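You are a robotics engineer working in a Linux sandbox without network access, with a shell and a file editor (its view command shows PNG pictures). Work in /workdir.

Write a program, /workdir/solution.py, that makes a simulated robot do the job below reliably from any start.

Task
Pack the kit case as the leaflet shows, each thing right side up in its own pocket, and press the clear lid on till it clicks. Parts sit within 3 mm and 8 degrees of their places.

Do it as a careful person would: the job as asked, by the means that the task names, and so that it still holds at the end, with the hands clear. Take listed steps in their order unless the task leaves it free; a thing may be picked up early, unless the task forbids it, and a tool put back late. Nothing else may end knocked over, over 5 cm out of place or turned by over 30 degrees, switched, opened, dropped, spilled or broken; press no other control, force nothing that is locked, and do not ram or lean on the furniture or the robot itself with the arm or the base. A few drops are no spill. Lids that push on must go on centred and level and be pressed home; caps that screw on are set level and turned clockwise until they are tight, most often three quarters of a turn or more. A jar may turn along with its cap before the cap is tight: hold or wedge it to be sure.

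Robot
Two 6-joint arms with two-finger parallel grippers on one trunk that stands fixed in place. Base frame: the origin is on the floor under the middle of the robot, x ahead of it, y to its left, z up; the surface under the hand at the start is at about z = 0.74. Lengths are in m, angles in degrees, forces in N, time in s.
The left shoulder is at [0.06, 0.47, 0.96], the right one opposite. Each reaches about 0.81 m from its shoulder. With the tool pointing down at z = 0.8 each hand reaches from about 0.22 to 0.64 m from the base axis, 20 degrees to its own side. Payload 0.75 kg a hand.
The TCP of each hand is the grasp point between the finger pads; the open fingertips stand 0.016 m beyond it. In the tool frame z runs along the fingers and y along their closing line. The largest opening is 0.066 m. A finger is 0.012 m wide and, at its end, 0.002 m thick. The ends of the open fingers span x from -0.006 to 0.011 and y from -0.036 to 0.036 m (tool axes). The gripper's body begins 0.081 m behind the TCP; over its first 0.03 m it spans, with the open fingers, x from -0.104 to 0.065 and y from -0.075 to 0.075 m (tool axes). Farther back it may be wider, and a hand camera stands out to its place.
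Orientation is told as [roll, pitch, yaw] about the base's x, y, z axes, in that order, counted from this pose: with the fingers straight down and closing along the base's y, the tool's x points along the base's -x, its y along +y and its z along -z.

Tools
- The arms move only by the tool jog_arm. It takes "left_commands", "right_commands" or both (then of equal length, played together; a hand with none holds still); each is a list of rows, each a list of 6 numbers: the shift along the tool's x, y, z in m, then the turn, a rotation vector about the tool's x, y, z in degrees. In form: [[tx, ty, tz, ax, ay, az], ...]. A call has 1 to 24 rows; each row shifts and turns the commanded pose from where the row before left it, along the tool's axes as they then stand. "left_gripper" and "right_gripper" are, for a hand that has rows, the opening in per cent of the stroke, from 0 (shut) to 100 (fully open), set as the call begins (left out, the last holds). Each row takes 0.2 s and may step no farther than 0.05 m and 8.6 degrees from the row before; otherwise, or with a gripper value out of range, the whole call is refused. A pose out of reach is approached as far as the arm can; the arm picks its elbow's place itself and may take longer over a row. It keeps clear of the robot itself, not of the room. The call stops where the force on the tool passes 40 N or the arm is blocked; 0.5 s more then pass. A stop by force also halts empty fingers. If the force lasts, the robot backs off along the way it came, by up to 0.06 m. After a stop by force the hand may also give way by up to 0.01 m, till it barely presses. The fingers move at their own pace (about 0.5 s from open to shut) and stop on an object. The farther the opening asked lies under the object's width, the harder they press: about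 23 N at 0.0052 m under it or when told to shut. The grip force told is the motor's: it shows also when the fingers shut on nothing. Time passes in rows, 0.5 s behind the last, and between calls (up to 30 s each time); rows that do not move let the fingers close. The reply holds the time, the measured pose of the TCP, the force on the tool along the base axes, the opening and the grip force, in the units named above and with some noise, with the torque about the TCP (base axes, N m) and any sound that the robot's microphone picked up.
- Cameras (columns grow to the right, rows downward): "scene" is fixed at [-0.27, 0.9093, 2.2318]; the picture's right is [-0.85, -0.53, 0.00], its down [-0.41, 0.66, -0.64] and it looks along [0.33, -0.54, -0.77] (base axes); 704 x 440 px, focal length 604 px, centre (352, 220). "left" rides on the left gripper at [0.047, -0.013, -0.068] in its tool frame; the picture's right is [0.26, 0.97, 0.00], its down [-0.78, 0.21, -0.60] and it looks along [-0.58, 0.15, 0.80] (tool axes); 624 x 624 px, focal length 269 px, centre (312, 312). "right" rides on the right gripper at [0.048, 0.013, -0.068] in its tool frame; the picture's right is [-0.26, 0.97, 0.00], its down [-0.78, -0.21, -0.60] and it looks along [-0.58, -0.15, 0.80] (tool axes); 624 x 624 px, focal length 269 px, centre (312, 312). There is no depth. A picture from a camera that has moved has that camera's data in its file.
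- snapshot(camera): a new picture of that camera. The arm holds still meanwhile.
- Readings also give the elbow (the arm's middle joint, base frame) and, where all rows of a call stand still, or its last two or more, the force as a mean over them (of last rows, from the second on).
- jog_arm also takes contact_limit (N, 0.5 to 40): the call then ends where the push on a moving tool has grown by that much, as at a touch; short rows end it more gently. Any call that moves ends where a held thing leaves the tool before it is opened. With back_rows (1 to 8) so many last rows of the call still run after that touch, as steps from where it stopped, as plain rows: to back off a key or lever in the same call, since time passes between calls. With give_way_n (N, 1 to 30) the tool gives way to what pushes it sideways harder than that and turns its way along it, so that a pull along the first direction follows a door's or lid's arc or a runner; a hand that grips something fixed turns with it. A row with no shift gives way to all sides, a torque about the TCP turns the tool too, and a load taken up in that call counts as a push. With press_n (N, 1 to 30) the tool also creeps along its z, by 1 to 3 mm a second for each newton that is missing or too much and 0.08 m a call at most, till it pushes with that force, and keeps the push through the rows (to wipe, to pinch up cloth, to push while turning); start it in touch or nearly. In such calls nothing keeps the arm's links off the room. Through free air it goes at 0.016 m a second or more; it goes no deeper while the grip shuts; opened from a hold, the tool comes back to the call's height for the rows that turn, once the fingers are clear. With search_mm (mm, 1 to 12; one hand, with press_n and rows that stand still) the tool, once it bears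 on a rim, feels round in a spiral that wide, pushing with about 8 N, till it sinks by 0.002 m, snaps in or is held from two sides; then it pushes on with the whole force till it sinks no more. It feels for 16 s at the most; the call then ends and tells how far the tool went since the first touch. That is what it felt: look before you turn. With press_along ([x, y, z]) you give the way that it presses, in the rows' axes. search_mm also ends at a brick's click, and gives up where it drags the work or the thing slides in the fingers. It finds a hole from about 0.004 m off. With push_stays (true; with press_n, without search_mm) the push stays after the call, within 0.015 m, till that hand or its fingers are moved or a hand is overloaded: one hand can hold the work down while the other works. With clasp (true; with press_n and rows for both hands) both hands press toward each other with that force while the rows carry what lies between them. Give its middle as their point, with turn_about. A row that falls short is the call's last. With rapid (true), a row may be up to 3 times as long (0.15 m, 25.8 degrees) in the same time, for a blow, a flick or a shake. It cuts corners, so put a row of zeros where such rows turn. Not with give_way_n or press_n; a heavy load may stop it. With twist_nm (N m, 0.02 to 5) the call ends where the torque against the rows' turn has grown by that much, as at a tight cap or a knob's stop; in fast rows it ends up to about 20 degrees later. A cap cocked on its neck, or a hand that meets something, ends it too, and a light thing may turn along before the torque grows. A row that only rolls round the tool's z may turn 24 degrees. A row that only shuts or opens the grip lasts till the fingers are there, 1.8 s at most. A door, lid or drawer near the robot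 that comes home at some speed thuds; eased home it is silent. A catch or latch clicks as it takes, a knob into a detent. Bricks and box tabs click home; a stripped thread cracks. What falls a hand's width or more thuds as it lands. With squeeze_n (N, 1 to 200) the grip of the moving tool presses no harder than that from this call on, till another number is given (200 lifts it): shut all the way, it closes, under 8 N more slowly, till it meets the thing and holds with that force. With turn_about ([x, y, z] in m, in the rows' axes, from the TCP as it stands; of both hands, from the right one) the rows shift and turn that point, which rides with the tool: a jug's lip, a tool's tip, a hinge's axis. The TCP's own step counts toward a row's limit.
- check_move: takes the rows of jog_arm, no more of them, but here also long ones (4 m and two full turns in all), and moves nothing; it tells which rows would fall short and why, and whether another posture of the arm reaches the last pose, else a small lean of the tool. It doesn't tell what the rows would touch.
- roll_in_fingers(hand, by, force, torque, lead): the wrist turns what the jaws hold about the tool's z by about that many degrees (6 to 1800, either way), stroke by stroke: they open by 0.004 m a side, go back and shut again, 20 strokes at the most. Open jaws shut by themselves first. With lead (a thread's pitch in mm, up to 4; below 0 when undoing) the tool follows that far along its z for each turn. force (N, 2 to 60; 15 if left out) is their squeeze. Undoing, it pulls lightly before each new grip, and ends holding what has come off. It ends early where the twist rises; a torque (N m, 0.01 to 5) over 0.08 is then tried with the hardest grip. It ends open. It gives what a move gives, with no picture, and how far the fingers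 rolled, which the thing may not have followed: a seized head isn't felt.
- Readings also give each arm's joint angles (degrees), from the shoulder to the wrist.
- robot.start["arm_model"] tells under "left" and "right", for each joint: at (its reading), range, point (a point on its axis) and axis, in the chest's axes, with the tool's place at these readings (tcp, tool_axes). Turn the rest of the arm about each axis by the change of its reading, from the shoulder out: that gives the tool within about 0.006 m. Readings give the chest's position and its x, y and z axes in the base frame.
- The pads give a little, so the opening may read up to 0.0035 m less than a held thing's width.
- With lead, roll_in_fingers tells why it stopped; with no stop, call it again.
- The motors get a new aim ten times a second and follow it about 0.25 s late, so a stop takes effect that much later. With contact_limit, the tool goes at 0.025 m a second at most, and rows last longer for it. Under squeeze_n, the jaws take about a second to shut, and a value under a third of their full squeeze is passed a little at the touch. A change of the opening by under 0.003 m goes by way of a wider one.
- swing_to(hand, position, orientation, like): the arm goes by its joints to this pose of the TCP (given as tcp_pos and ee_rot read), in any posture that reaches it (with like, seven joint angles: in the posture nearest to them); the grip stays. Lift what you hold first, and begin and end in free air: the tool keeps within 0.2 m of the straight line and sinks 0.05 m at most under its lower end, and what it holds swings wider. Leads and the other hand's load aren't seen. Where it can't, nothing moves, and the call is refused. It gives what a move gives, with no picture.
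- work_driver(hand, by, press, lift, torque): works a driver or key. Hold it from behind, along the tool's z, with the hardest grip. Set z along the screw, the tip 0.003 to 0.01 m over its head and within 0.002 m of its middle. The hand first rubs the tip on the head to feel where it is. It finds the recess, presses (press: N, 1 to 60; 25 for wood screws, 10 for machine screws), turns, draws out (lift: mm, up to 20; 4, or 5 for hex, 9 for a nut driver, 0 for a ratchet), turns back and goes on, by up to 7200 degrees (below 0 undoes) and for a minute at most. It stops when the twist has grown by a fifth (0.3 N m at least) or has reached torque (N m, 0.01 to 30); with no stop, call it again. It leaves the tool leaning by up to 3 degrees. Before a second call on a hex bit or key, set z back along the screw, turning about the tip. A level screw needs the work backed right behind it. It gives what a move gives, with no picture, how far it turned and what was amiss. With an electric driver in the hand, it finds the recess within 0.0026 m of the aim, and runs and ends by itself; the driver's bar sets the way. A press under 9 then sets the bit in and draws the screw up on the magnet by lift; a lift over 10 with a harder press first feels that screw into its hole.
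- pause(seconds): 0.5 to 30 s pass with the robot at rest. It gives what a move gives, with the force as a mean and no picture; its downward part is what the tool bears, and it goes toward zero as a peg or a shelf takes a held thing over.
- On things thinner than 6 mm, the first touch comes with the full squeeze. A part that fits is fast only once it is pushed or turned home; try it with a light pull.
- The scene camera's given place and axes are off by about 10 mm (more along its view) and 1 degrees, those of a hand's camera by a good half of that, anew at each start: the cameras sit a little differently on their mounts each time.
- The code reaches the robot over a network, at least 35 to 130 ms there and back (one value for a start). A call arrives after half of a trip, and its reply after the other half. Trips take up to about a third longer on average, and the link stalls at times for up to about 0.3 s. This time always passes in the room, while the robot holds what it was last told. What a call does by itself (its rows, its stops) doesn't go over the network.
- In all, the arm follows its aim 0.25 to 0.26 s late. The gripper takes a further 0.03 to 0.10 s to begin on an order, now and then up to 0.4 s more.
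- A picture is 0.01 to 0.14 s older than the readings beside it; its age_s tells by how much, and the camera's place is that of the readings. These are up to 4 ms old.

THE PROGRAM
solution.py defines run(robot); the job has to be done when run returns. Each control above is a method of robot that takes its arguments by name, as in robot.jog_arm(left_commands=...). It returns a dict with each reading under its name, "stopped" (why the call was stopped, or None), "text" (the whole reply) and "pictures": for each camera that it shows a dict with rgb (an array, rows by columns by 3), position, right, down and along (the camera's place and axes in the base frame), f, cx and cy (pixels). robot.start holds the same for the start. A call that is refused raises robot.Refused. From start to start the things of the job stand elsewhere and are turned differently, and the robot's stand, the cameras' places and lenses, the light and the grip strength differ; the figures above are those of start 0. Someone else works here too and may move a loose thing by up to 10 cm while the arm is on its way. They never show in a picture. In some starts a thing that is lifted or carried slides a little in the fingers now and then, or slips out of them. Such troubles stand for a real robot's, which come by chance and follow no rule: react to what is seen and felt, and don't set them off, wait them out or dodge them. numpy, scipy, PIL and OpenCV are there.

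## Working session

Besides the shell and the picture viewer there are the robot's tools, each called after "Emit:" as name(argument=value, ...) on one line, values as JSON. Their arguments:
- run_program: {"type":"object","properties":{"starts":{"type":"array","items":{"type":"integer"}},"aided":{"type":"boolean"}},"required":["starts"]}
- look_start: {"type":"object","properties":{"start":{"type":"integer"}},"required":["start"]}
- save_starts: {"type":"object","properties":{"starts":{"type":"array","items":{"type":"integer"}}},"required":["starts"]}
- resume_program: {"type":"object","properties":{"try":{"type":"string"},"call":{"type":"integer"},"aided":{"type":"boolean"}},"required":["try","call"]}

Start 0 reads:
time: 0.0
left_tcp_pos: [0.3269, 0.136, 0.9993]
left_ee_rot: [0.5, 0.4, 0.0]
left_force: [-0.1, 0.5, -0.5]
left_torque: [-0.02, 0.01, -0.01]
left_finger_gap: 0.0661
left_grasp_force: 0.0
left_joint angles: [51.3, 14.4, 0.0, 82.7, 0.0, 83.6, 51.3]
left_elbow: [0.1428, 0.3671, 1.2361]
right_tcp_pos: [0.3266, -0.1367, 1.0386]
right_ee_rot: [-0.6, 0.4, 0.1]
right_force: [0.3, 0.0, -0.8]
right_torque: [0.01, 0.02, 0.02]
right_finger_gap: 0.0661
right_grasp_force: 0.3
right_joint angles: [51.4, 13.8, 0.0, 76.0, 0.0, 91.0, 51.3]
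right_elbow: [0.1411, -0.369, 1.2372]
chest position: [0.0002, 0.0, 0.9598]
chest axes: [[1.0, -0.0002, 0.0], [0.0002, 1.0, 0.0], [0.0, 0.0, 1.0]]
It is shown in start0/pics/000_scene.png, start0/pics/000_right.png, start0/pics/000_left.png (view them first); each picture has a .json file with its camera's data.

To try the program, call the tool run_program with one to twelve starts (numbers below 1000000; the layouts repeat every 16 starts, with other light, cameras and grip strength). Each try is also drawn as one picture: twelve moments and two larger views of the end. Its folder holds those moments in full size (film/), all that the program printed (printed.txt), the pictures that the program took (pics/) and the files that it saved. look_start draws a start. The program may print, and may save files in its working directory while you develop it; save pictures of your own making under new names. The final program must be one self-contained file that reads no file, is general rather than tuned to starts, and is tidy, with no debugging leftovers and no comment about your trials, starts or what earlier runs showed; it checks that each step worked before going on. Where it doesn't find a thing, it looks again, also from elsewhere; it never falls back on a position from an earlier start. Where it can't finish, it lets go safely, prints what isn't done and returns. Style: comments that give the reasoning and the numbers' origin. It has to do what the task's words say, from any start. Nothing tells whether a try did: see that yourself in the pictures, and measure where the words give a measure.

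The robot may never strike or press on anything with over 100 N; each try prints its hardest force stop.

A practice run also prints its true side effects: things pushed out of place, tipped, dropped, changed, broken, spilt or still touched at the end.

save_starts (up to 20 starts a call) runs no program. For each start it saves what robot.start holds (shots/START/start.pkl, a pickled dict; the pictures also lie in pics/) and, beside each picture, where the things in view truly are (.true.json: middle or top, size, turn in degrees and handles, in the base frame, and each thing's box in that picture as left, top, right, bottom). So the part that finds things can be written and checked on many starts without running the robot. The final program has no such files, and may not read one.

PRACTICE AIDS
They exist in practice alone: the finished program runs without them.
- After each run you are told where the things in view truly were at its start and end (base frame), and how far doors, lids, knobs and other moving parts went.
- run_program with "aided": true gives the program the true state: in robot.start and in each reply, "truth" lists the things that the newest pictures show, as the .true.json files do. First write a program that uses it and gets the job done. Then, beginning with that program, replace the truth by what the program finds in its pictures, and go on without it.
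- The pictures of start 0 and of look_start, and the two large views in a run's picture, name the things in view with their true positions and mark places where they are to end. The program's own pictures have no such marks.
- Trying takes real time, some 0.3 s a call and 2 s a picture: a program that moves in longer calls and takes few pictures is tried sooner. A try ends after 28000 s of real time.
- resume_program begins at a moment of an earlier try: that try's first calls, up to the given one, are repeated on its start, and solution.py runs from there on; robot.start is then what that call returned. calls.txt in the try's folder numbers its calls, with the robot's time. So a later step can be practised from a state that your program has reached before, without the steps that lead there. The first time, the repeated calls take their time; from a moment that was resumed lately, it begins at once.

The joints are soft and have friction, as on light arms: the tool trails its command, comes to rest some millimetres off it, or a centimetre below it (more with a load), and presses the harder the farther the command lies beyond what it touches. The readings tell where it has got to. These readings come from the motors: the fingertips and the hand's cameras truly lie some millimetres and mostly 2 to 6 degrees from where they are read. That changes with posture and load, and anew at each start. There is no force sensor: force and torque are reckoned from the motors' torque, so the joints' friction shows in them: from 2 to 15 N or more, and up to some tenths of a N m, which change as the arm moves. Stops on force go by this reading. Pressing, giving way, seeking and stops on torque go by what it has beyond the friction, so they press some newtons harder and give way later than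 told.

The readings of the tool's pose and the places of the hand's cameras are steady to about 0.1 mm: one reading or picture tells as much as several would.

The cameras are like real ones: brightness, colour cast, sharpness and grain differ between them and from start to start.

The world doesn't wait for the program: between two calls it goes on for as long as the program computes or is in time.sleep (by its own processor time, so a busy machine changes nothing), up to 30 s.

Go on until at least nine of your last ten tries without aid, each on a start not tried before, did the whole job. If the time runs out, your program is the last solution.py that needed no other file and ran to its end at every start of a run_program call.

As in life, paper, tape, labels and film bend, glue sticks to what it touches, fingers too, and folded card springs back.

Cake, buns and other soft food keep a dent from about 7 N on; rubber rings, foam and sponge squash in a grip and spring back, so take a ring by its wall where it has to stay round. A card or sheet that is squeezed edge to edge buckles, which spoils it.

```bash
cd /workdir; ls -laR . | head -50; cat start0/pics/*.json; nproc; free -g; python3 -c "import cv2, scipy, numpy, sys; print(cv2.__version__, scipy.__version__, numpy.__version__, sys.version)"; pip list 2>/dev/null
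```

```text
.:
total 16
drwxr-xr-x  4 agent agent 4096 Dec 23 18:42 .
drwxr-xr-x 22 root  root  4096 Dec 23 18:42 ..
drwxr-xr-x  2 agent agent 4096 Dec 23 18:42 pics
drwxr-xr-x  3 agent agent 4096 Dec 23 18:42 start0

./pics:
total 8
drwxr-xr-x 2 agent agent 4096 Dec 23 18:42 .
drwxr-xr-x 4 agent agent 4096 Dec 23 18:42 ..

./start0:
total 12
drwxr-xr-x 3 agent agent 4096 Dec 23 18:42 .
drwxr-xr-x 4 agent agent 4096 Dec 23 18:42 ..
drwxr-xr-x 2 agent agent 4096 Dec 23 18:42 pics

./start0/pics:
total 1604
drwxr-xr-x 2 agent agent   4096 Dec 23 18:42 .
drwxr-xr-x 3 agent agent   4096 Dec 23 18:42 ..
-rw-r--r-- 1 agent agent    197 Jan  1  1970 000_left.json
-rw-r--r-- 1 agent agent 494004 Jan  1  1970 000_left.png
-rw-r--r-- 1 agent agent    198 Jan  1  1970 000_right.json
-rw-r--r-- 1 agent agent 601419 Jan  1  1970 000_right.png
-rw-r--r-- 1 agent agent    198 Jan  1  1970 000_scene.json
-rw-r--r-- 1 agent agent 520596 Jan  1  1970 000_scene.png
{"position": [0.2799, 0.1227, 1.0674], "right": [-0.255, 0.9669, 0.0086], "down": [0.7803, 0.2005, 0.5925], "along": [0.5711, 0.1578, -0.8055], "f": 269.1, "cx": 312.0, "cy": 312.0, "age_s": 0.041}{"position": [0.2795, -0.1233, 1.1065], "right": [0.2555, 0.9668, -0.013], "down": [0.78, -0.1981, 0.5937], "along": [0.5713, -0.1619, -0.8046], "f": 269.1, "cx": 312.0, "cy": 312.0, "age_s": 0.051}{"position": [-0.27, 0.9093, 2.2318], "right": [-0.8511, -0.5251, 0.0], "down": [-0.4054, 0.6571, -0.6355], "along": [0.3337, -0.5408, -0.7721], "f": 604.4, "cx": 352.0, "cy": 220.0, "age_s": 0.049}2
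               total        used        free      shared  buff/cache   available
Mem:               3           0           3           0           0           3
Swap:              0           0           0
4.12.0 1.16.1 2.3.5 3.13.15 (main, Aug  5 2026, 12:25:43) [GCC 15.3.0]
```

View /workdir/start0/pics/000_scene.png

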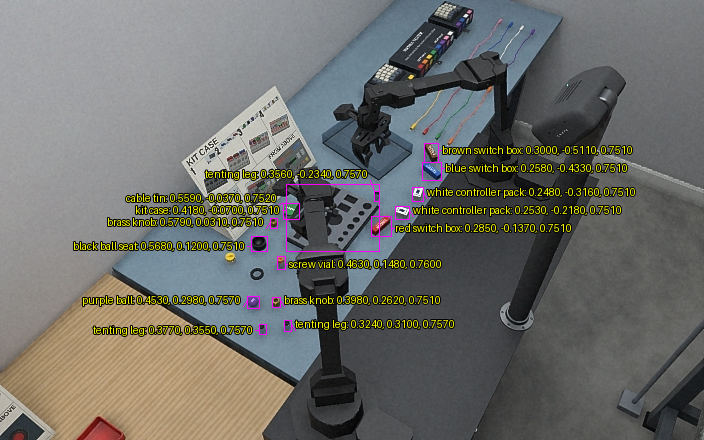

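View /workdir/start0/pics/000_right.png

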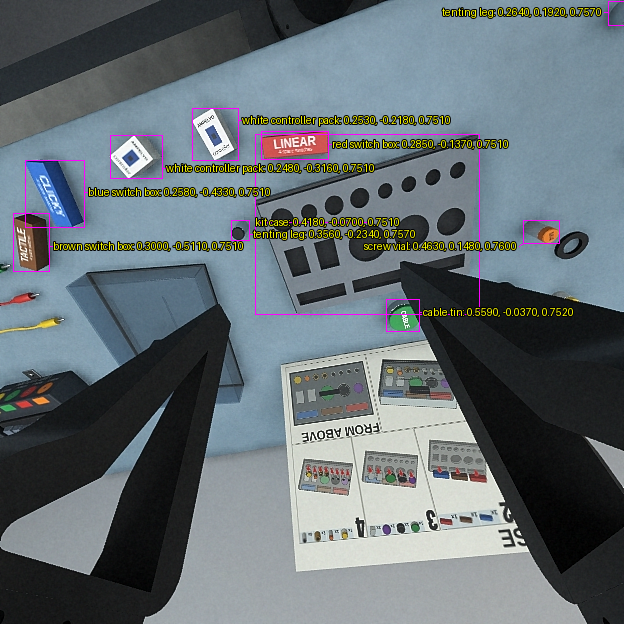

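View /workdir/start0/pics/000_left.png

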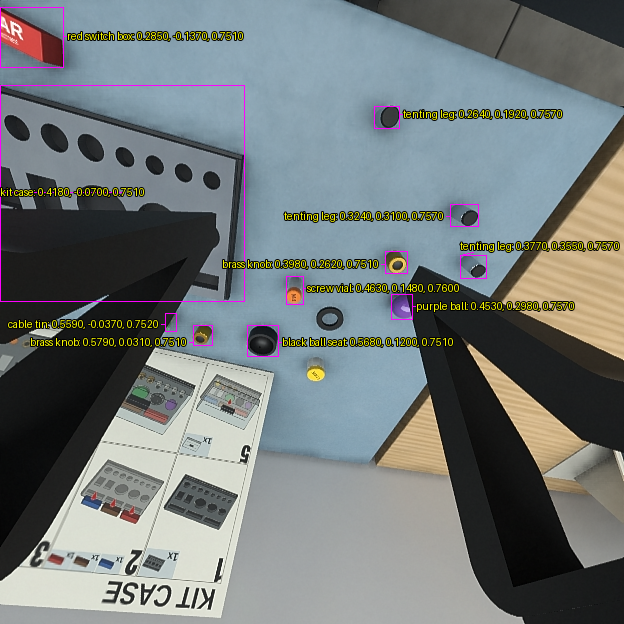

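Emit:
save_starts(starts=[0,1,2,3,4,5,6,7,8,9,10,11,12,13,14,15])

```text
shots/0: start.pkl, pics/000_scene.true.json, pics/000_right.true.json, pics/000_left.true.json
shots/1: start.pkl, pics/000_scene.true.json, pics/000_right.true.json, pics/000_left.true.json
shots/2: start.pkl, pics/000_scene.true.json, pics/000_right.true.json, pics/000_left.true.json
shots/3: start.pkl, pics/000_scene.true.json, pics/000_right.true.json, pics/000_left.true.json
shots/4: start.pkl, pics/000_scene.true.json, pics/000_right.true.json, pics/000_left.true.json
shots/5: start.pkl, pics/000_scene.true.json, pics/000_right.true.json, pics/000_left.true.json
shots/6: start.pkl, pics/000_scene.true.json, pics/000_right.true.json, pics/000_left.true.json
shots/7: start.pkl, pics/000_scene.true.json, pics/000_right.true.json, pics/000_left.true.json
shots/8: start.pkl, pics/000_scene.true.json, pics/000_right.true.json, pics/000_left.true.json
shots/9: start.pkl, pics/000_scene.true.json, pics/000_right.true.json, pics/000_left.true.json
shots/10: start.pkl, pics/000_scene.true.json, pics/000_right.true.json, pics/000_left.true.json
shots/11: start.pkl, pics/000_scene.true.json, pics/000_right.true.json, pics/000_left.true.json
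shots/12: start.pkl, pics/000_scene.true.json, pics/000_right.true.json, pics/000_left.true.json
shots/13: start.pkl, pics/000_scene.true.json, pics/000_right.true.json, pics/000_left.true.json
shots/14: start.pkl, pics/000_scene.true.json, pics/000_right.true.json, pics/000_left.true.json
shots/15: start.pkl, pics/000_scene.true.json, pics/000_right.true.json, pics/000_left.true.json
```

```bash
cd /workdir; ls shots/0/pics; cat shots/0/pics/000_scene.true.json; echo; python3 -c "
import pickle
s=pickle.load(open('shots/0/start.pkl','rb'))
for k,v in s.items():
    if k=='pictures':
        for c,p in v.items(): print(c,{a:(b if a!='rgb' else b.shape) for a,b in p.items()})
    else: print(k,':',v)
"
```

```text
000_left.json
000_left.png
000_left.true.json
000_right.json
000_right.png
000_right.true.json
000_scene.json
000_scene.png
000_scene.true.json
{"time_s": 0.0, "things": [{"name": "kit case", "centre": [0.418, -0.07, 0.751], "size": [0.268, 0.178, 0.022], "yaw": -90.0, "tilt": 0, "foot_top_z": [0.74, 0.762], "box": [286, 184, 379, 251]}, {"name": "red switch box", "centre": [0.285, -0.137, 0.751], "size": [0.072, 0.02, 0.023], "yaw": 79.0, "tilt": 0, "foot_top_z": [0.74, 0.763], "box": [371, 216, 391, 236]}, {"name": "brown switch box", "centre": [0.3, -0.511, 0.751], "size": [0.072, 0.02, 0.023], "yaw": 139.0, "tilt": 0, "foot_top_z": [0.74, 0.763], "box": [424, 143, 438, 162]}, {"name": "blue switch box", "centre": [0.258, -0.433, 0.751], "size": [0.072, 0.02, 0.023], "yaw": -18.0, "tilt": 0, "foot_top_z": [0.74, 0.763], "box": [422, 162, 441, 180]}, {"name": "white controller pack", "centre": [0.253, -0.218, 0.751], "size": [0.026, 0.04, 0.023], "yaw": 99.0, "tilt": 0, "foot_top_z": [0.74, 0.763], "box": [395, 206, 409, 219]}, {"name": "white controller pack",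 "centre": [0.248, -0.316, 0.751], "size": [0.026, 0.04, 0.023], "yaw": 14.0, "tilt": 0, "foot_top_z": [0.74, 0.763], "box": [412, 187, 423, 201]}, {"name": "purple ball", "centre": [0.453, 0.298, 0.757], "size": [0.034, 0.034, 0.034], "yaw": 108.0, "tilt": 0, "foot_top_z": [0.74, 0.774], "box": [247, 296, 259, 308]}, {"name": "black ball seat", "centre": [0.568, 0.12, 0.751], "size": [0.044, 0.044, 0.022], "yaw": -10.0, "tilt": 0, "foot_top_z": [0.74, 0.762], "box": [251, 236, 267, 251]}, {"name": "cable tin", "centre": [0.559, -0.037, 0.752], "size": [0.05, 0.05, 0.024], "yaw": 7.0, "tilt": 0, "foot_top_z": [0.74, 0.764], "box": [283, 203, 299, 219]}, {"name": "tenting leg", "centre": [0.356, -0.234, 0.757], "size": [0.016, 0.016, 0.034], "yaw": -35.0, "tilt": 0, "foot_top_z": [0.74, 0.774], "box": [374, 191, 379, 201]}, {"name": "tenting leg", "centre": [0.264, 0.192, 0.757], "size": [0.016, 0.016, 0.034], "yaw": 30.0, "tilt": 0, "foot_top_z": [0.74, 0.774]}, {"name": "tenting leg", "centre": [0.377, 0.355, 0.757], "size": [0.016, 0.016, 0.034], "yaw": 27.0, "tilt": 0, "foot_top_z": [0.74, 0.774], "box": [259, 324, 266, 334]}, {"name": "tenting leg", "centre": [0.324, 0.31, 0.757], "size": [0.016, 0.016, 0.034], "yaw": -21.0, "tilt": 0, "foot_top_z": [0.74, 0.774], "box": [284, 320, 291, 331]}, {"name": "brass knob", "centre": [0.579, 0.031, 0.751], "size": [0.022, 0.022, 0.022], "yaw": 140.0, "tilt": 0, "foot_top_z": [0.74, 0.762], "box": [270, 218, 277, 228]}, {"name": "brass knob", "centre": [0.398, 0.262, 0.751], "size": [0.022, 0.022, 0.022], "yaw": -60.0, "tilt": 0, "foot_top_z": [0.74, 0.762], "box": [272, 297, 280, 307]}, {"name": "screw vial", "centre": [0.463, 0.148, 0.76], "size": [0.019, 0.019, 0.04], "yaw": 14.0, "tilt": 0, "foot_top_z": [0.74, 0.78], "box":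 [277, 256, 285, 269]}]}
stopped : None
text : time: 0.0
left_tcp_pos: [0.3269, 0.136, 0.9993]
left_ee_rot: [0.5, 0.4, 0.0]
left_force: [-0.1, 0.5, -0.5]
left_torque: [-0.02, 0.01, -0.01]
left_finger_gap: 0.0661
left_grasp_force: 0.0
left_joint angles: [51.3, 14.4, 0.0, 82.7, 0.0, 83.6, 51.3]
left_elbow: [0.1428, 0.3671, 1.2361]
right_tcp_pos: [0.3266, -0.1367, 1.0386]
right_ee_rot: [-0.6, 0.4, 0.1]
right_force: [0.3, 0.0, -0.8]
right_torque: [0.01, 0.02, 0.02]
right_finger_gap: 0.0661
right_grasp_force: 0.3
right_joint angles: [51.4, 13.8, 0.0, 76.0, 0.0, 91.0, 51.3]
right_elbow: [0.1411, -0.369, 1.2372]
chest position: [0.0002, 0.0, 0.9598]
chest axes: [[1.0, -0.0002, 0.0], [0.0002, 1.0, 0.0], [0.0, 0.0, 1.0]]
time : 0.0
left_tcp_pos : [0.3269, 0.136, 0.9993]
left_ee_rot : [0.5, 0.4, 0.0]
left_force : [-0.1, 0.5, -0.5]
left_torque : [-0.02, 0.01, -0.01]
left_finger_gap : 0.0661
left_grasp_force : 0.0
left_joint angles : [51.3, 14.4, 0.0, 82.7, 0.0, 83.6, 51.3]
left_elbow : [0.1428, 0.3671, 1.2361]
right_tcp_pos : [0.3266, -0.1367, 1.0386]
right_ee_rot : [-0.6, 0.4, 0.1]
right_force : [0.3, 0.0, -0.8]
right_torque : [0.01, 0.02, 0.02]
right_finger_gap : 0.0661
right_grasp_force : 0.3
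right_joint angles : [51.4, 13.8, 0.0, 76.0, 0.0, 91.0, 51.3]
right_elbow : [0.1411, -0.369, 1.2372]
chest position : [0.0002, 0.0, 0.9598]
chest axes : [[1.0, -0.0002, 0.0], [0.0002, 1.0, 0.0], [0.0, 0.0, 1.0]]
scene {'position': array([-0.27  ,  0.9093,  2.2318]), 'right': array([-0.8511, -0.5251,  0.    ]), 'down': array([-0.4054,  0.6571, -0.6355]), 'along': array([ 0.3337, -0.5408, -0.7721]), 'f': 604.4, 'cx': 352.0, 'cy': 220.0, 'age_s': 0.049, 'rgb': (440, 704, 3)}
right {'position': array([ 0.2795, -0.1233,  1.1065]), 'right': array([ 0.2555,  0.9668, -0.013 ]), 'down': array([ 0.78  , -0.1981,  0.5937]), 'along': array([ 0.5713, -0.1619, -0.8046]), 'f': 269.1, 'cx': 312.0, 'cy': 312.0, 'age_s': 0.051, 'rgb': (624, 624, 3)}
left {'position': array([0.2799, 0.1227, 1.0674]), 'right': array([-0.255 ,  0.9669,  0.0086]), 'down': array([0.7803, 0.2005, 0.5925]), 'along': array([ 0.5711,  0.1578, -0.8055]), 'f': 269.1, 'cx': 312.0, 'cy': 312.0, 'age_s': 0.041, 'rgb': (624, 624, 3)}
arm_model : {'left': {'at': [51.34, 14.37, 0.0, 82.69, 0.05, 83.61, 51.27], 'range': [[-175.0, 175.0], [-104.0, 70.0], [0.0, 0.0], [2.0, 178.0], [-175.0, 175.0], [-105.0, 126.0], [-175.0, 175.0]], 'point': [[0.06, 0.47, -0.048], [0.06, 0.47, 0.0], [0.06, 0.47, 0.0], [0.1425, 0.3668, 0.2758], [0.2665, 0.2118, 0.2513], [0.3285, 0.1343, 0.239], [0.3277, 0.1352, 0.1343]], 'axis': [[0.0, 0.0, -1.0], [0.7809, 0.6247, 0.0], [0.0, 0.0, 0.0], [0.7809, 0.6247, 0.0], [-0.62, 0.7749, 0.1228], [0.7808, 0.6248, -0.0009], [0.008, -0.0086, 0.9999]], 'slides': [False, False, False, False, False, False, False], 'tcp': [0.327, 0.1361, 0.0393], 'tool_axes': [[-1.0, 0.0003, 0.0072], [0.0004, 1.0, 0.0086], [-0.0072, 0.0086, -0.9999]]}, 'right': {'at': [51.38, 13.76, 0.0, 76.02, -0.04, 90.95, 51.27], 'range': [[-175.0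, 175.0], [-104.0, 70.0], [0.0, 0.0], [2.0, 178.0], [-175.0, 175.0], [-105.0, 126.0], [-175.0, 175.0]], 'point': [[0.06, -0.47, -0.0481], [0.06, -0.47, 0.0], [0.06, -0.47, 0.0], [0.1407, -0.369, 0.2772], [0.2655, -0.2128, 0.278], [0.3279, -0.1347, 0.2784], [0.3271, -0.1358, 0.1736]], 'axis': [[0.0, 0.0, 1.0], [-0.7813, 0.6242, 0.0], [0.0, 0.0, 0.0], [-0.7813, 0.6242, 0.0], [0.6242, 0.7813, 0.0038], [-0.7813, 0.6242, -0.0006], [-0.0075, -0.0104, -0.9999]], 'slides': [False, False, False, False, False, False, False], 'tcp': [0.3265, -0.1367, 0.0786], 'tool_axes': [[-1.0, -0.0011, 0.0067], [-0.0012, 0.9999, -0.0104], [-0.0067, -0.0104, -0.9999]]}}
```

```bash
cd /workdir; python3 -c "
from PIL import Image
for g in range(2):
    W=Image.new('RGB',(704*2,440*4))
    for i in range(8):
        im=Image.open(f'shots/{g*8+i}/pics/000_scene.png')
        W.paste(im,((i%2)*704,(i//2)*440))
    W.save(f'/tmp/sc{g}.png')
"
```

```text
(no output)
```

View /tmp/sc0.png

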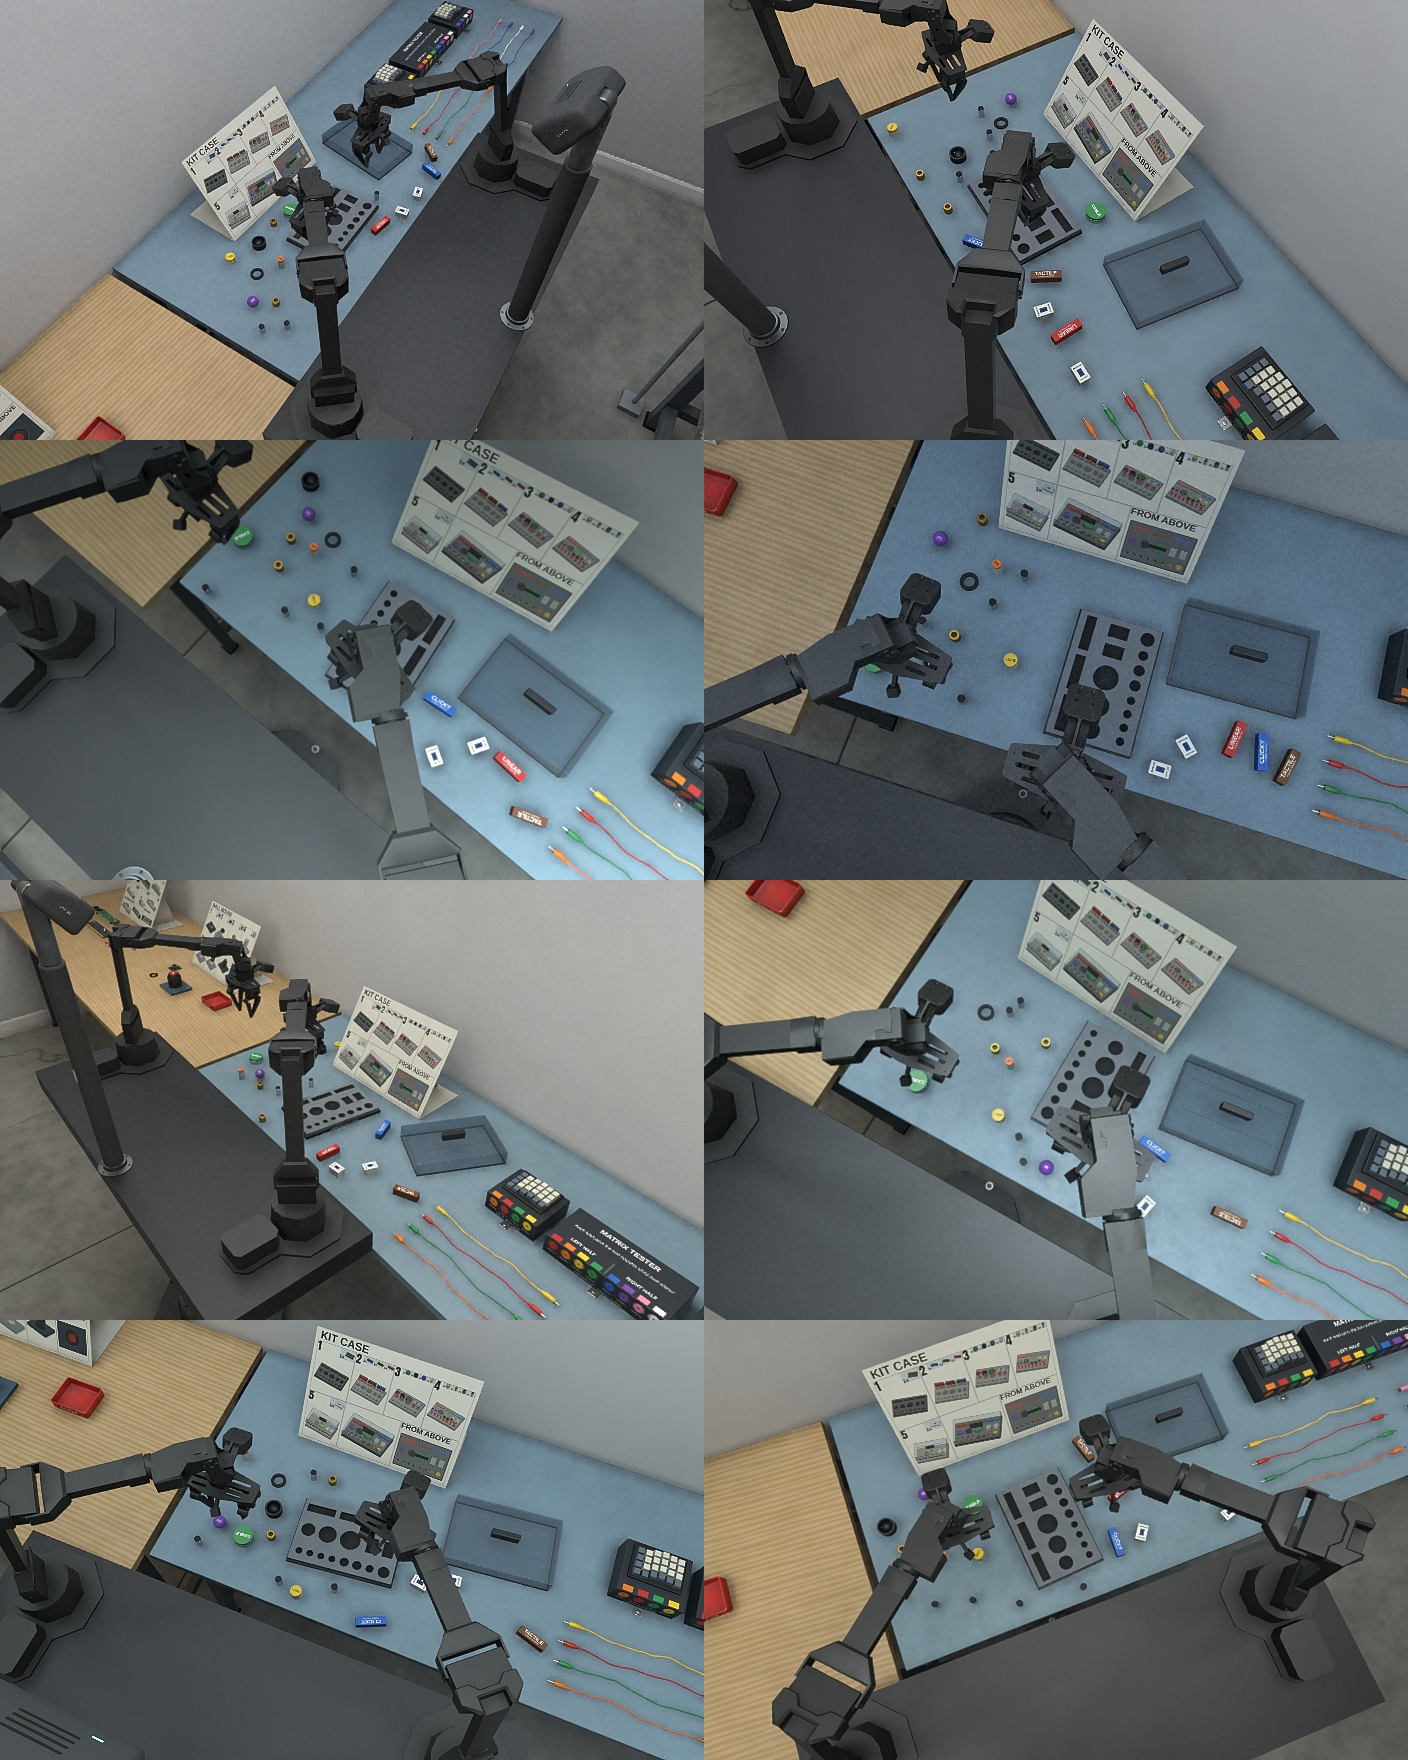

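View /tmp/sc1.png

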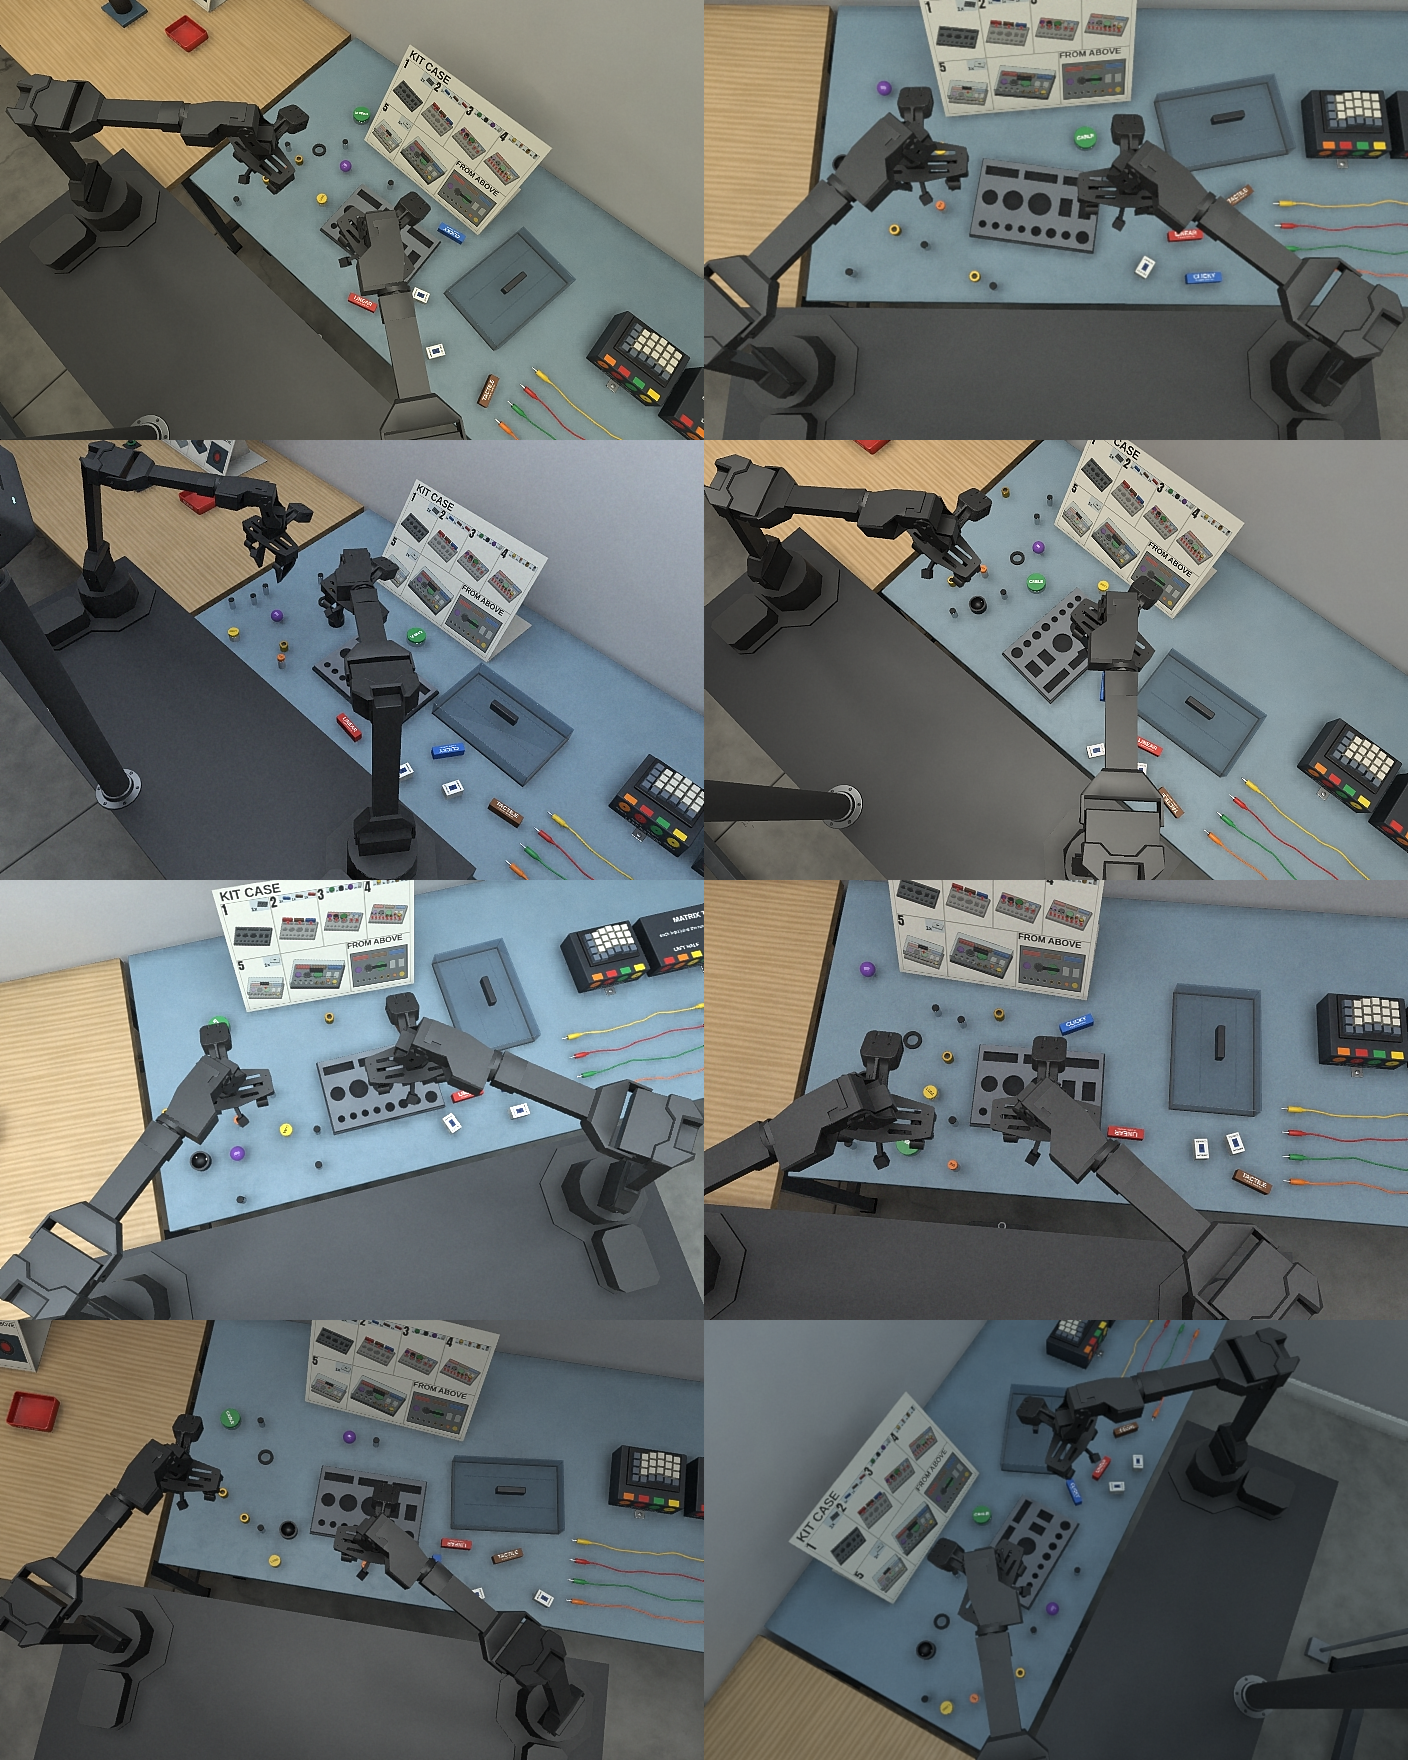

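```bash
cd /workdir; python3 -c "
import json
for i in range(16):
    T={}
    for c in ['scene','left','right']:
        for t in json.load(open(f'shots/{i}/pics/000_{c}.true.json'))['things']:
            T[(t['name'],tuple(t['centre']))]=t
    print(i, len(T))
    if i<4:
      for t in T.values(): print('  ',t['name'],t['centre'],t['size'],t['yaw'],t['tilt'], {k:v for k,v in t.items() if k not in ('name','centre','size','yaw','tilt','box','foot_top_z')})
    else:
      print('  ',[(t['name'],t['centre'],t['yaw']) for t in T.values() if 'case' in t['name'] or 'lid' in t['name']], sorted(set((t['name'],tuple(t['size'])) for t in T.values()))==sorted(S))
    S=set((t['name'],tuple(t['size'])) for t in T.values())
"
```

```text
0 16
   kit case [0.418, -0.07, 0.751] [0.268, 0.178, 0.022] -90.0 0 {}
   red switch box [0.285, -0.137, 0.751] [0.072, 0.02, 0.023] 79.0 0 {}
   brown switch box [0.3, -0.511, 0.751] [0.072, 0.02, 0.023] 139.0 0 {}
   blue switch box [0.258, -0.433, 0.751] [0.072, 0.02, 0.023] -18.0 0 {}
   white controller pack [0.253, -0.218, 0.751] [0.026, 0.04, 0.023] 99.0 0 {}
   white controller pack [0.248, -0.316, 0.751] [0.026, 0.04, 0.023] 14.0 0 {}
   purple ball [0.453, 0.298, 0.757] [0.034, 0.034, 0.034] 108.0 0 {}
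   black ball seat [0.568, 0.12, 0.751] [0.044, 0.044, 0.022] -10.0 0 {}
   cable tin [0.559, -0.037, 0.752] [0.05, 0.05, 0.024] 7.0 0 {}
   tenting leg [0.356, -0.234, 0.757] [0.016, 0.016, 0.034] -35.0 0 {}
   tenting leg [0.264, 0.192, 0.757] [0.016, 0.016, 0.034] 30.0 0 {}
   tenting leg [0.377, 0.355, 0.757] [0.016, 0.016, 0.034] 27.0 0 {}
   tenting leg [0.324, 0.31, 0.757] [0.016, 0.016, 0.034] -21.0 0 {}
   brass knob [0.579, 0.031, 0.751] [0.022, 0.022, 0.022] 140.0 0 {}
   brass knob [0.398, 0.262, 0.751] [0.022, 0.022, 0.022] -60.0 0 {}
   screw vial [0.463, 0.148, 0.76] [0.019, 0.019, 0.04] 14.0 0 {}
1 16
   kit case [0.418, 0.03, 0.751] [0.268, 0.178, 0.022] -90.0 0 {}
   red switch box [0.336, -0.303, 0.751] [0.072, 0.02, 0.023] -178.0 0 {}
   brown switch box [0.368, -0.163, 0.751] [0.072, 0.02, 0.023] -28.0 0 {}
   blue switch box [0.273, -0.003, 0.751] [0.072, 0.02, 0.023] 125.0 0 {}
   white controller pack [0.318, -0.236, 0.751] [0.026, 0.04, 0.023] -102.0 0 {}
   white controller pack [0.311, -0.399, 0.751] [0.026, 0.04, 0.023] -1.0 0 {}
   purple ball [0.57, 0.363, 0.757] [0.034, 0.034, 0.034] 133.0 0 {}
   black ball seat [0.354, 0.264, 0.751] [0.044, 0.044, 0.022] 111.0 0 {}
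   cable tin [0.565, -0.076, 0.752] [0.05, 0.05, 0.024] -94.0 0 {}
   tenting leg [0.475, 0.362, 0.757] [0.016, 0.016, 0.034] 48.0 0 {}
   tenting leg [0.456, 0.276, 0.757] [0.016, 0.016, 0.034] 128.0 0 {}
   tenting leg [0.43, 0.209, 0.757] [0.016, 0.016, 0.034] -146.0 0 {}
   tenting leg [0.324, 0.193, 0.757] [0.016, 0.016, 0.034] -164.0 0 {}
   brass knob [0.256, 0.125, 0.751] [0.022, 0.022, 0.022] 36.0 0 {}
   brass knob [0.241, 0.255, 0.751] [0.022, 0.022, 0.022] 124.0 0 {}
   screw vial [0.536, 0.199, 0.76] [0.019, 0.019, 0.04] 50.0 0 {}
2 16
   kit case [0.488, -0.063, 0.751] [0.268, 0.178, 0.022] -173.0 0 {}
   red switch box [0.445, -0.419, 0.751] [0.072, 0.02, 0.023] -95.0 0 {}
   brown switch box [0.387, -0.508, 0.751] [0.072, 0.02, 0.023] 109.0 0 {}
   blue switch box [0.456, -0.225, 0.751] [0.072, 0.02, 0.023] -84.0 0 {}
   white controller pack [0.436, -0.341, 0.751] [0.026, 0.04, 0.023] 59.0 0 {}
   white controller pack [0.359, -0.283, 0.751] [0.026, 0.04, 0.023] -32.0 0 {}
   purple ball [0.617, 0.292, 0.757] [0.034, 0.034, 0.034] -141.0 0 {}
   black ball seat [0.687, 0.348, 0.751] [0.044, 0.044, 0.022] 38.0 0 {}
   cable tin [0.473, 0.373, 0.752] [0.05, 0.05, 0.024] 159.0 0 {}
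   tenting leg [0.422, 0.086, 0.757] [0.016, 0.016, 0.034] 9.0 0 {}
   tenting leg [0.398, 0.172, 0.757] [0.016, 0.016, 0.034] 144.0 0 {}
   tenting leg [0.573, 0.115, 0.757] [0.016, 0.016, 0.034] -107.0 0 {}
   tenting leg [0.324, 0.346, 0.757] [0.016, 0.016, 0.034] 23.0 0 {}
   brass knob [0.473, 0.26, 0.751] [0.022, 0.022, 0.022] -163.0 0 {}
   brass knob [0.544, 0.285, 0.751] [0.022, 0.022, 0.022] 27.0 0 {}
   screw vial [0.555, 0.22, 0.76] [0.019, 0.019, 0.04] -91.0 0 {}
3 16
   kit case [0.487, -0.122, 0.751] [0.268, 0.178, 0.022] 1.0 0 {}
   red switch box [0.454, -0.398, 0.751] [0.072, 0.02, 0.023] -10.0 0 {}
   brown switch box [0.432, -0.509, 0.751] [0.072, 0.02, 0.023] -14.0 0 {}
   blue switch box [0.445, -0.455, 0.751] [0.072, 0.02, 0.023] 11.0 0 {}
   white controller pack [0.41, -0.309, 0.751] [0.026, 0.04, 0.023] -45.0 0 {}
   white controller pack [0.353, -0.272, 0.751] [0.026, 0.04, 0.023] 0.0 0 {}
   purple ball [0.676, 0.296, 0.757] [0.034, 0.034, 0.034] -69.0 0 {}
   black ball seat [0.422, 0.216, 0.751] [0.044, 0.044, 0.022] -112.0 0 {}
   cable tin [0.388, 0.328, 0.752] [0.05, 0.05, 0.024] -99.0 0 {}
   tenting leg [0.492, 0.265, 0.757] [0.016, 0.016, 0.034] 68.0 0 {}
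   tenting leg [0.572, 0.143, 0.757] [0.016, 0.016, 0.034] 151.0 0 {}
   tenting leg [0.651, 0.101, 0.757] [0.016, 0.016, 0.034] -158.0 0 {}
   tenting leg [0.366, 0.136, 0.757] [0.016, 0.016, 0.034] -156.0 0 {}
   brass knob [0.485, 0.196, 0.751] [0.022, 0.022, 0.022] -115.0 0 {}
   brass knob [0.747, 0.228, 0.751] [0.022, 0.022, 0.022] 42.0 0 {}
   screw vial [0.651, 0.16, 0.76] [0.019, 0.019, 0.04] 62.0 0 {}
4 16
   [('kit case', [0.454, -0.071, 0.751], -8.0)] True
5 16
   [('kit case', [0.518, -0.197, 0.751], 179.0)] True
6 16
   [('kit case', [0.463, -0.073, 0.751], -83.0)] True
7 16
   [('kit case', [0.403, -0.07, 0.751], 4.0)] True
8 16
   [('kit case', [0.475, -0.044, 0.751], -88.0)] True
9 16
   [('kit case', [0.408, 0.038, 0.751], -97.0)] True
10 16
   [('kit case', [0.406, -0.126, 0.751], -92.0)] True
11 16
   [('kit case', [0.402, -0.098, 0.751], 175.0)] True
12 16
   [('kit case', [0.41, -0.114, 0.751], -90.0)] True
13 16
   [('kit case', [0.468, -0.12, 0.751], -90.0)] True
14 16
   [('kit case', [0.468, -0.02, 0.751], -90.0)] True
15 16
   [('kit case', [0.41, -0.099, 0.751], -93.0)] True
```

```bash
cd /workdir; python3 -c "
from PIL import Image
W=Image.new('RGB',(624*3,624*2))
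for k,i in enumerate([2,5,9]):
    for j,c in enumerate(['left','right']):
        W.paste(Image.open(f'shots/{i}/pics/000_{c}.png'),(k*624,j*624))
W.save('/tmp/a.png')
"
python3 -c "
import pickle
for i in range(16):
    s=pickle.load(open(f'/workdir/shots/{i}/start.pkl','rb'))
    print(i,s['left_tcp_pos'],s['left_ee_rot'],s['right_tcp_pos'],s['right_ee_rot'],s['chest position'],[round(p['f'],1) for p in s['pictures'].values()],s['pictures']['scene']['position'], s['arm_model']['left']['point'][1],s['pictures']['left']['rgb'].shape)
"
```

```text
0 [0.3269, 0.136, 0.9993] [0.5, 0.4, 0.0] [0.3266, -0.1367, 1.0386] [-0.6, 0.4, 0.1] [0.0002, 0.0, 0.9598] [604.4, 269.1, 269.1] [-0.27    0.9093  2.2318] [0.06, 0.47, 0.0] (624, 624, 3)
1 [0.3505, 0.2281, 1.0392] [0.4, 0.5, 0.0] [0.3385, -0.1029, 0.9887] [-0.6, 0.4, 0.0] [0.0, -0.0002, 0.96] [604.4, 269.1, 269.1] [ 0.0481 -0.7024  2.0126] [0.06, 0.47, 0.0] (624, 624, 3)
2 [0.3828, 0.2738, 1.058] [0.3, 0.6, 0.0] [0.3411, -0.0929, 1.0382] [-0.5, 0.4, 0.0] [0.0, -0.0, 0.9599] [523.1, 269.1, 269.1] [ 0.2043 -0.193   1.8715] [0.06, 0.47, 0.0] (624, 624, 3)
3 [0.3722, 0.1904, 0.9843] [0.6, 0.5, -0.1] [0.2738, -0.0965, 1.0571] [-0.6, 0.4, 0.1] [0.0001, -0.0, 0.9597] [562.1, 269.1, 269.1] [ 0.2509 -0.0804  1.8594] [0.06, 0.47, 0.0] (624, 624, 3)
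4 [0.3504, 0.2286, 1.0226] [0.4, 0.5, 0.0] [0.3275, -0.1346, 1.0428] [-0.7, 0.5, 0.0] [0.0001, -0.0, 0.96] [604.4, 269.1, 269.1] [-0.4583 -1.3216  1.9354] [0.06, 0.47, 0.0] (624, 624, 3)
5 [0.3453, 0.0795, 0.9891] [0.6, 0.4, -0.1] [0.3273, -0.2607, 1.0857] [-0.4, 0.3, 0.1] [-0.0, 0.0, 0.96] [521.6, 269.1, 269.1] [ 0.2016 -0.2694  1.8904] [0.06, 0.47, 0.0] (624, 624, 3)
6 [0.3263, 0.1381, 1.0315] [0.6, 0.4, 0.0] [0.3692, -0.1975, 1.029] [-0.5, 0.5, 0.1] [0.0001, -0.0001, 0.9599] [604.4, 269.1, 269.1] [-0.0997 -0.2764  2.1479] [0.06, 0.47, 0.0] (624, 624, 3)
7 [0.3982, 0.1269, 0.9562] [0.5, 0.5, -0.2] [0.3734, -0.1879, 0.995] [-0.5, 0.5, 0.0] [-0.0, 0.0001, 0.96] [477.8, 269.1, 269.1] [0.1226 0.0175 1.9075] [0.06, 0.47, 0.0] (624, 624, 3)
8 [0.3203, 0.1519, 1.0351] [0.5, 0.4, -0.1] [0.331, -0.126, 1.0445] [-0.6, 0.4, 0.0] [0.0002, 0.0002, 0.96] [443.3, 269.1, 269.1] [ 0.119  -0.263   1.8581] [0.06, 0.47, 0.0] (624, 624, 3)
9 [0.3661, 0.2023, 1.0403] [0.5, 0.5, -0.1] [0.3375, -0.1068, 1.0144] [-0.6, 0.3, 0.1] [0.0001, 0.0, 0.9601] [568.6, 269.1, 269.1] [9.7500e-02 1.0000e-03 1.9479e+00] [0.06, 0.47, 0.0] (624, 624, 3)
10 [0.327, 0.1357, 0.9929] [0.5, 0.6, 0.0] [0.3285, -0.1328, 1.0012] [-0.6, 0.4, 0.0] [0.0, -0.0001, 0.9601] [604.4, 269.1, 269.1] [-0.2801 -0.7226  1.9467] [0.06, 0.47, 0.0] (624, 624, 3)
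11 [0.2766, 0.0876, 1.0681] [0.6, 0.3, -0.1] [0.3475, -0.2331, 1.0452] [-0.5, 0.5, -0.1] [0.0, -0.0001, 0.9599] [472.4, 269.1, 269.1] [ 0.077  -0.3586  1.8563] [0.06, 0.47, 0.0] (624, 624, 3)
12 [0.3743, 0.1863, 0.9779] [0.5, 0.5, 0.0] [0.3316, -0.1244, 1.0281] [-0.5, 0.3, 0.0] [-0.0002, -0.0, 0.9599] [501.0, 269.1, 269.1] [0.095  0.0488 1.9008] [0.06, 0.47, 0.0] (624, 624, 3)
13 [0.282, 0.0674, 1.0677] [0.6, 0.3, 0.1] [0.3173, -0.1569, 1.0263] [-0.5, 0.4, 0.1] [0.0001, 0.0001, 0.9598] [566.4, 269.1, 269.1] [ 0.1285 -0.1758  1.8699] [0.06, 0.47, 0.0] (624, 624, 3)
14 [0.3726, 0.3293, 1.024] [0.1, 0.5, -0.1] [0.2865, -0.0442, 1.0467] [-0.7, 0.4, 0.0] [0.0001, 0.0001, 0.9601] [604.4, 269.1, 269.1] [ 0.0764 -0.0506  2.2248] [0.06, 0.47, 0.0] (624, 624, 3)
15 [0.3437, 0.0845, 1.0402] [0.6, 0.6, -0.1] [0.3505, -0.2284, 1.0494] [-0.4, 0.5, -0.1] [0.0, -0.0002, 0.9601] [449.9, 269.1, 269.1] [0.1597 0.2214 1.866 ] [0.06, 0.47, 0.0] (624, 624, 3)
```

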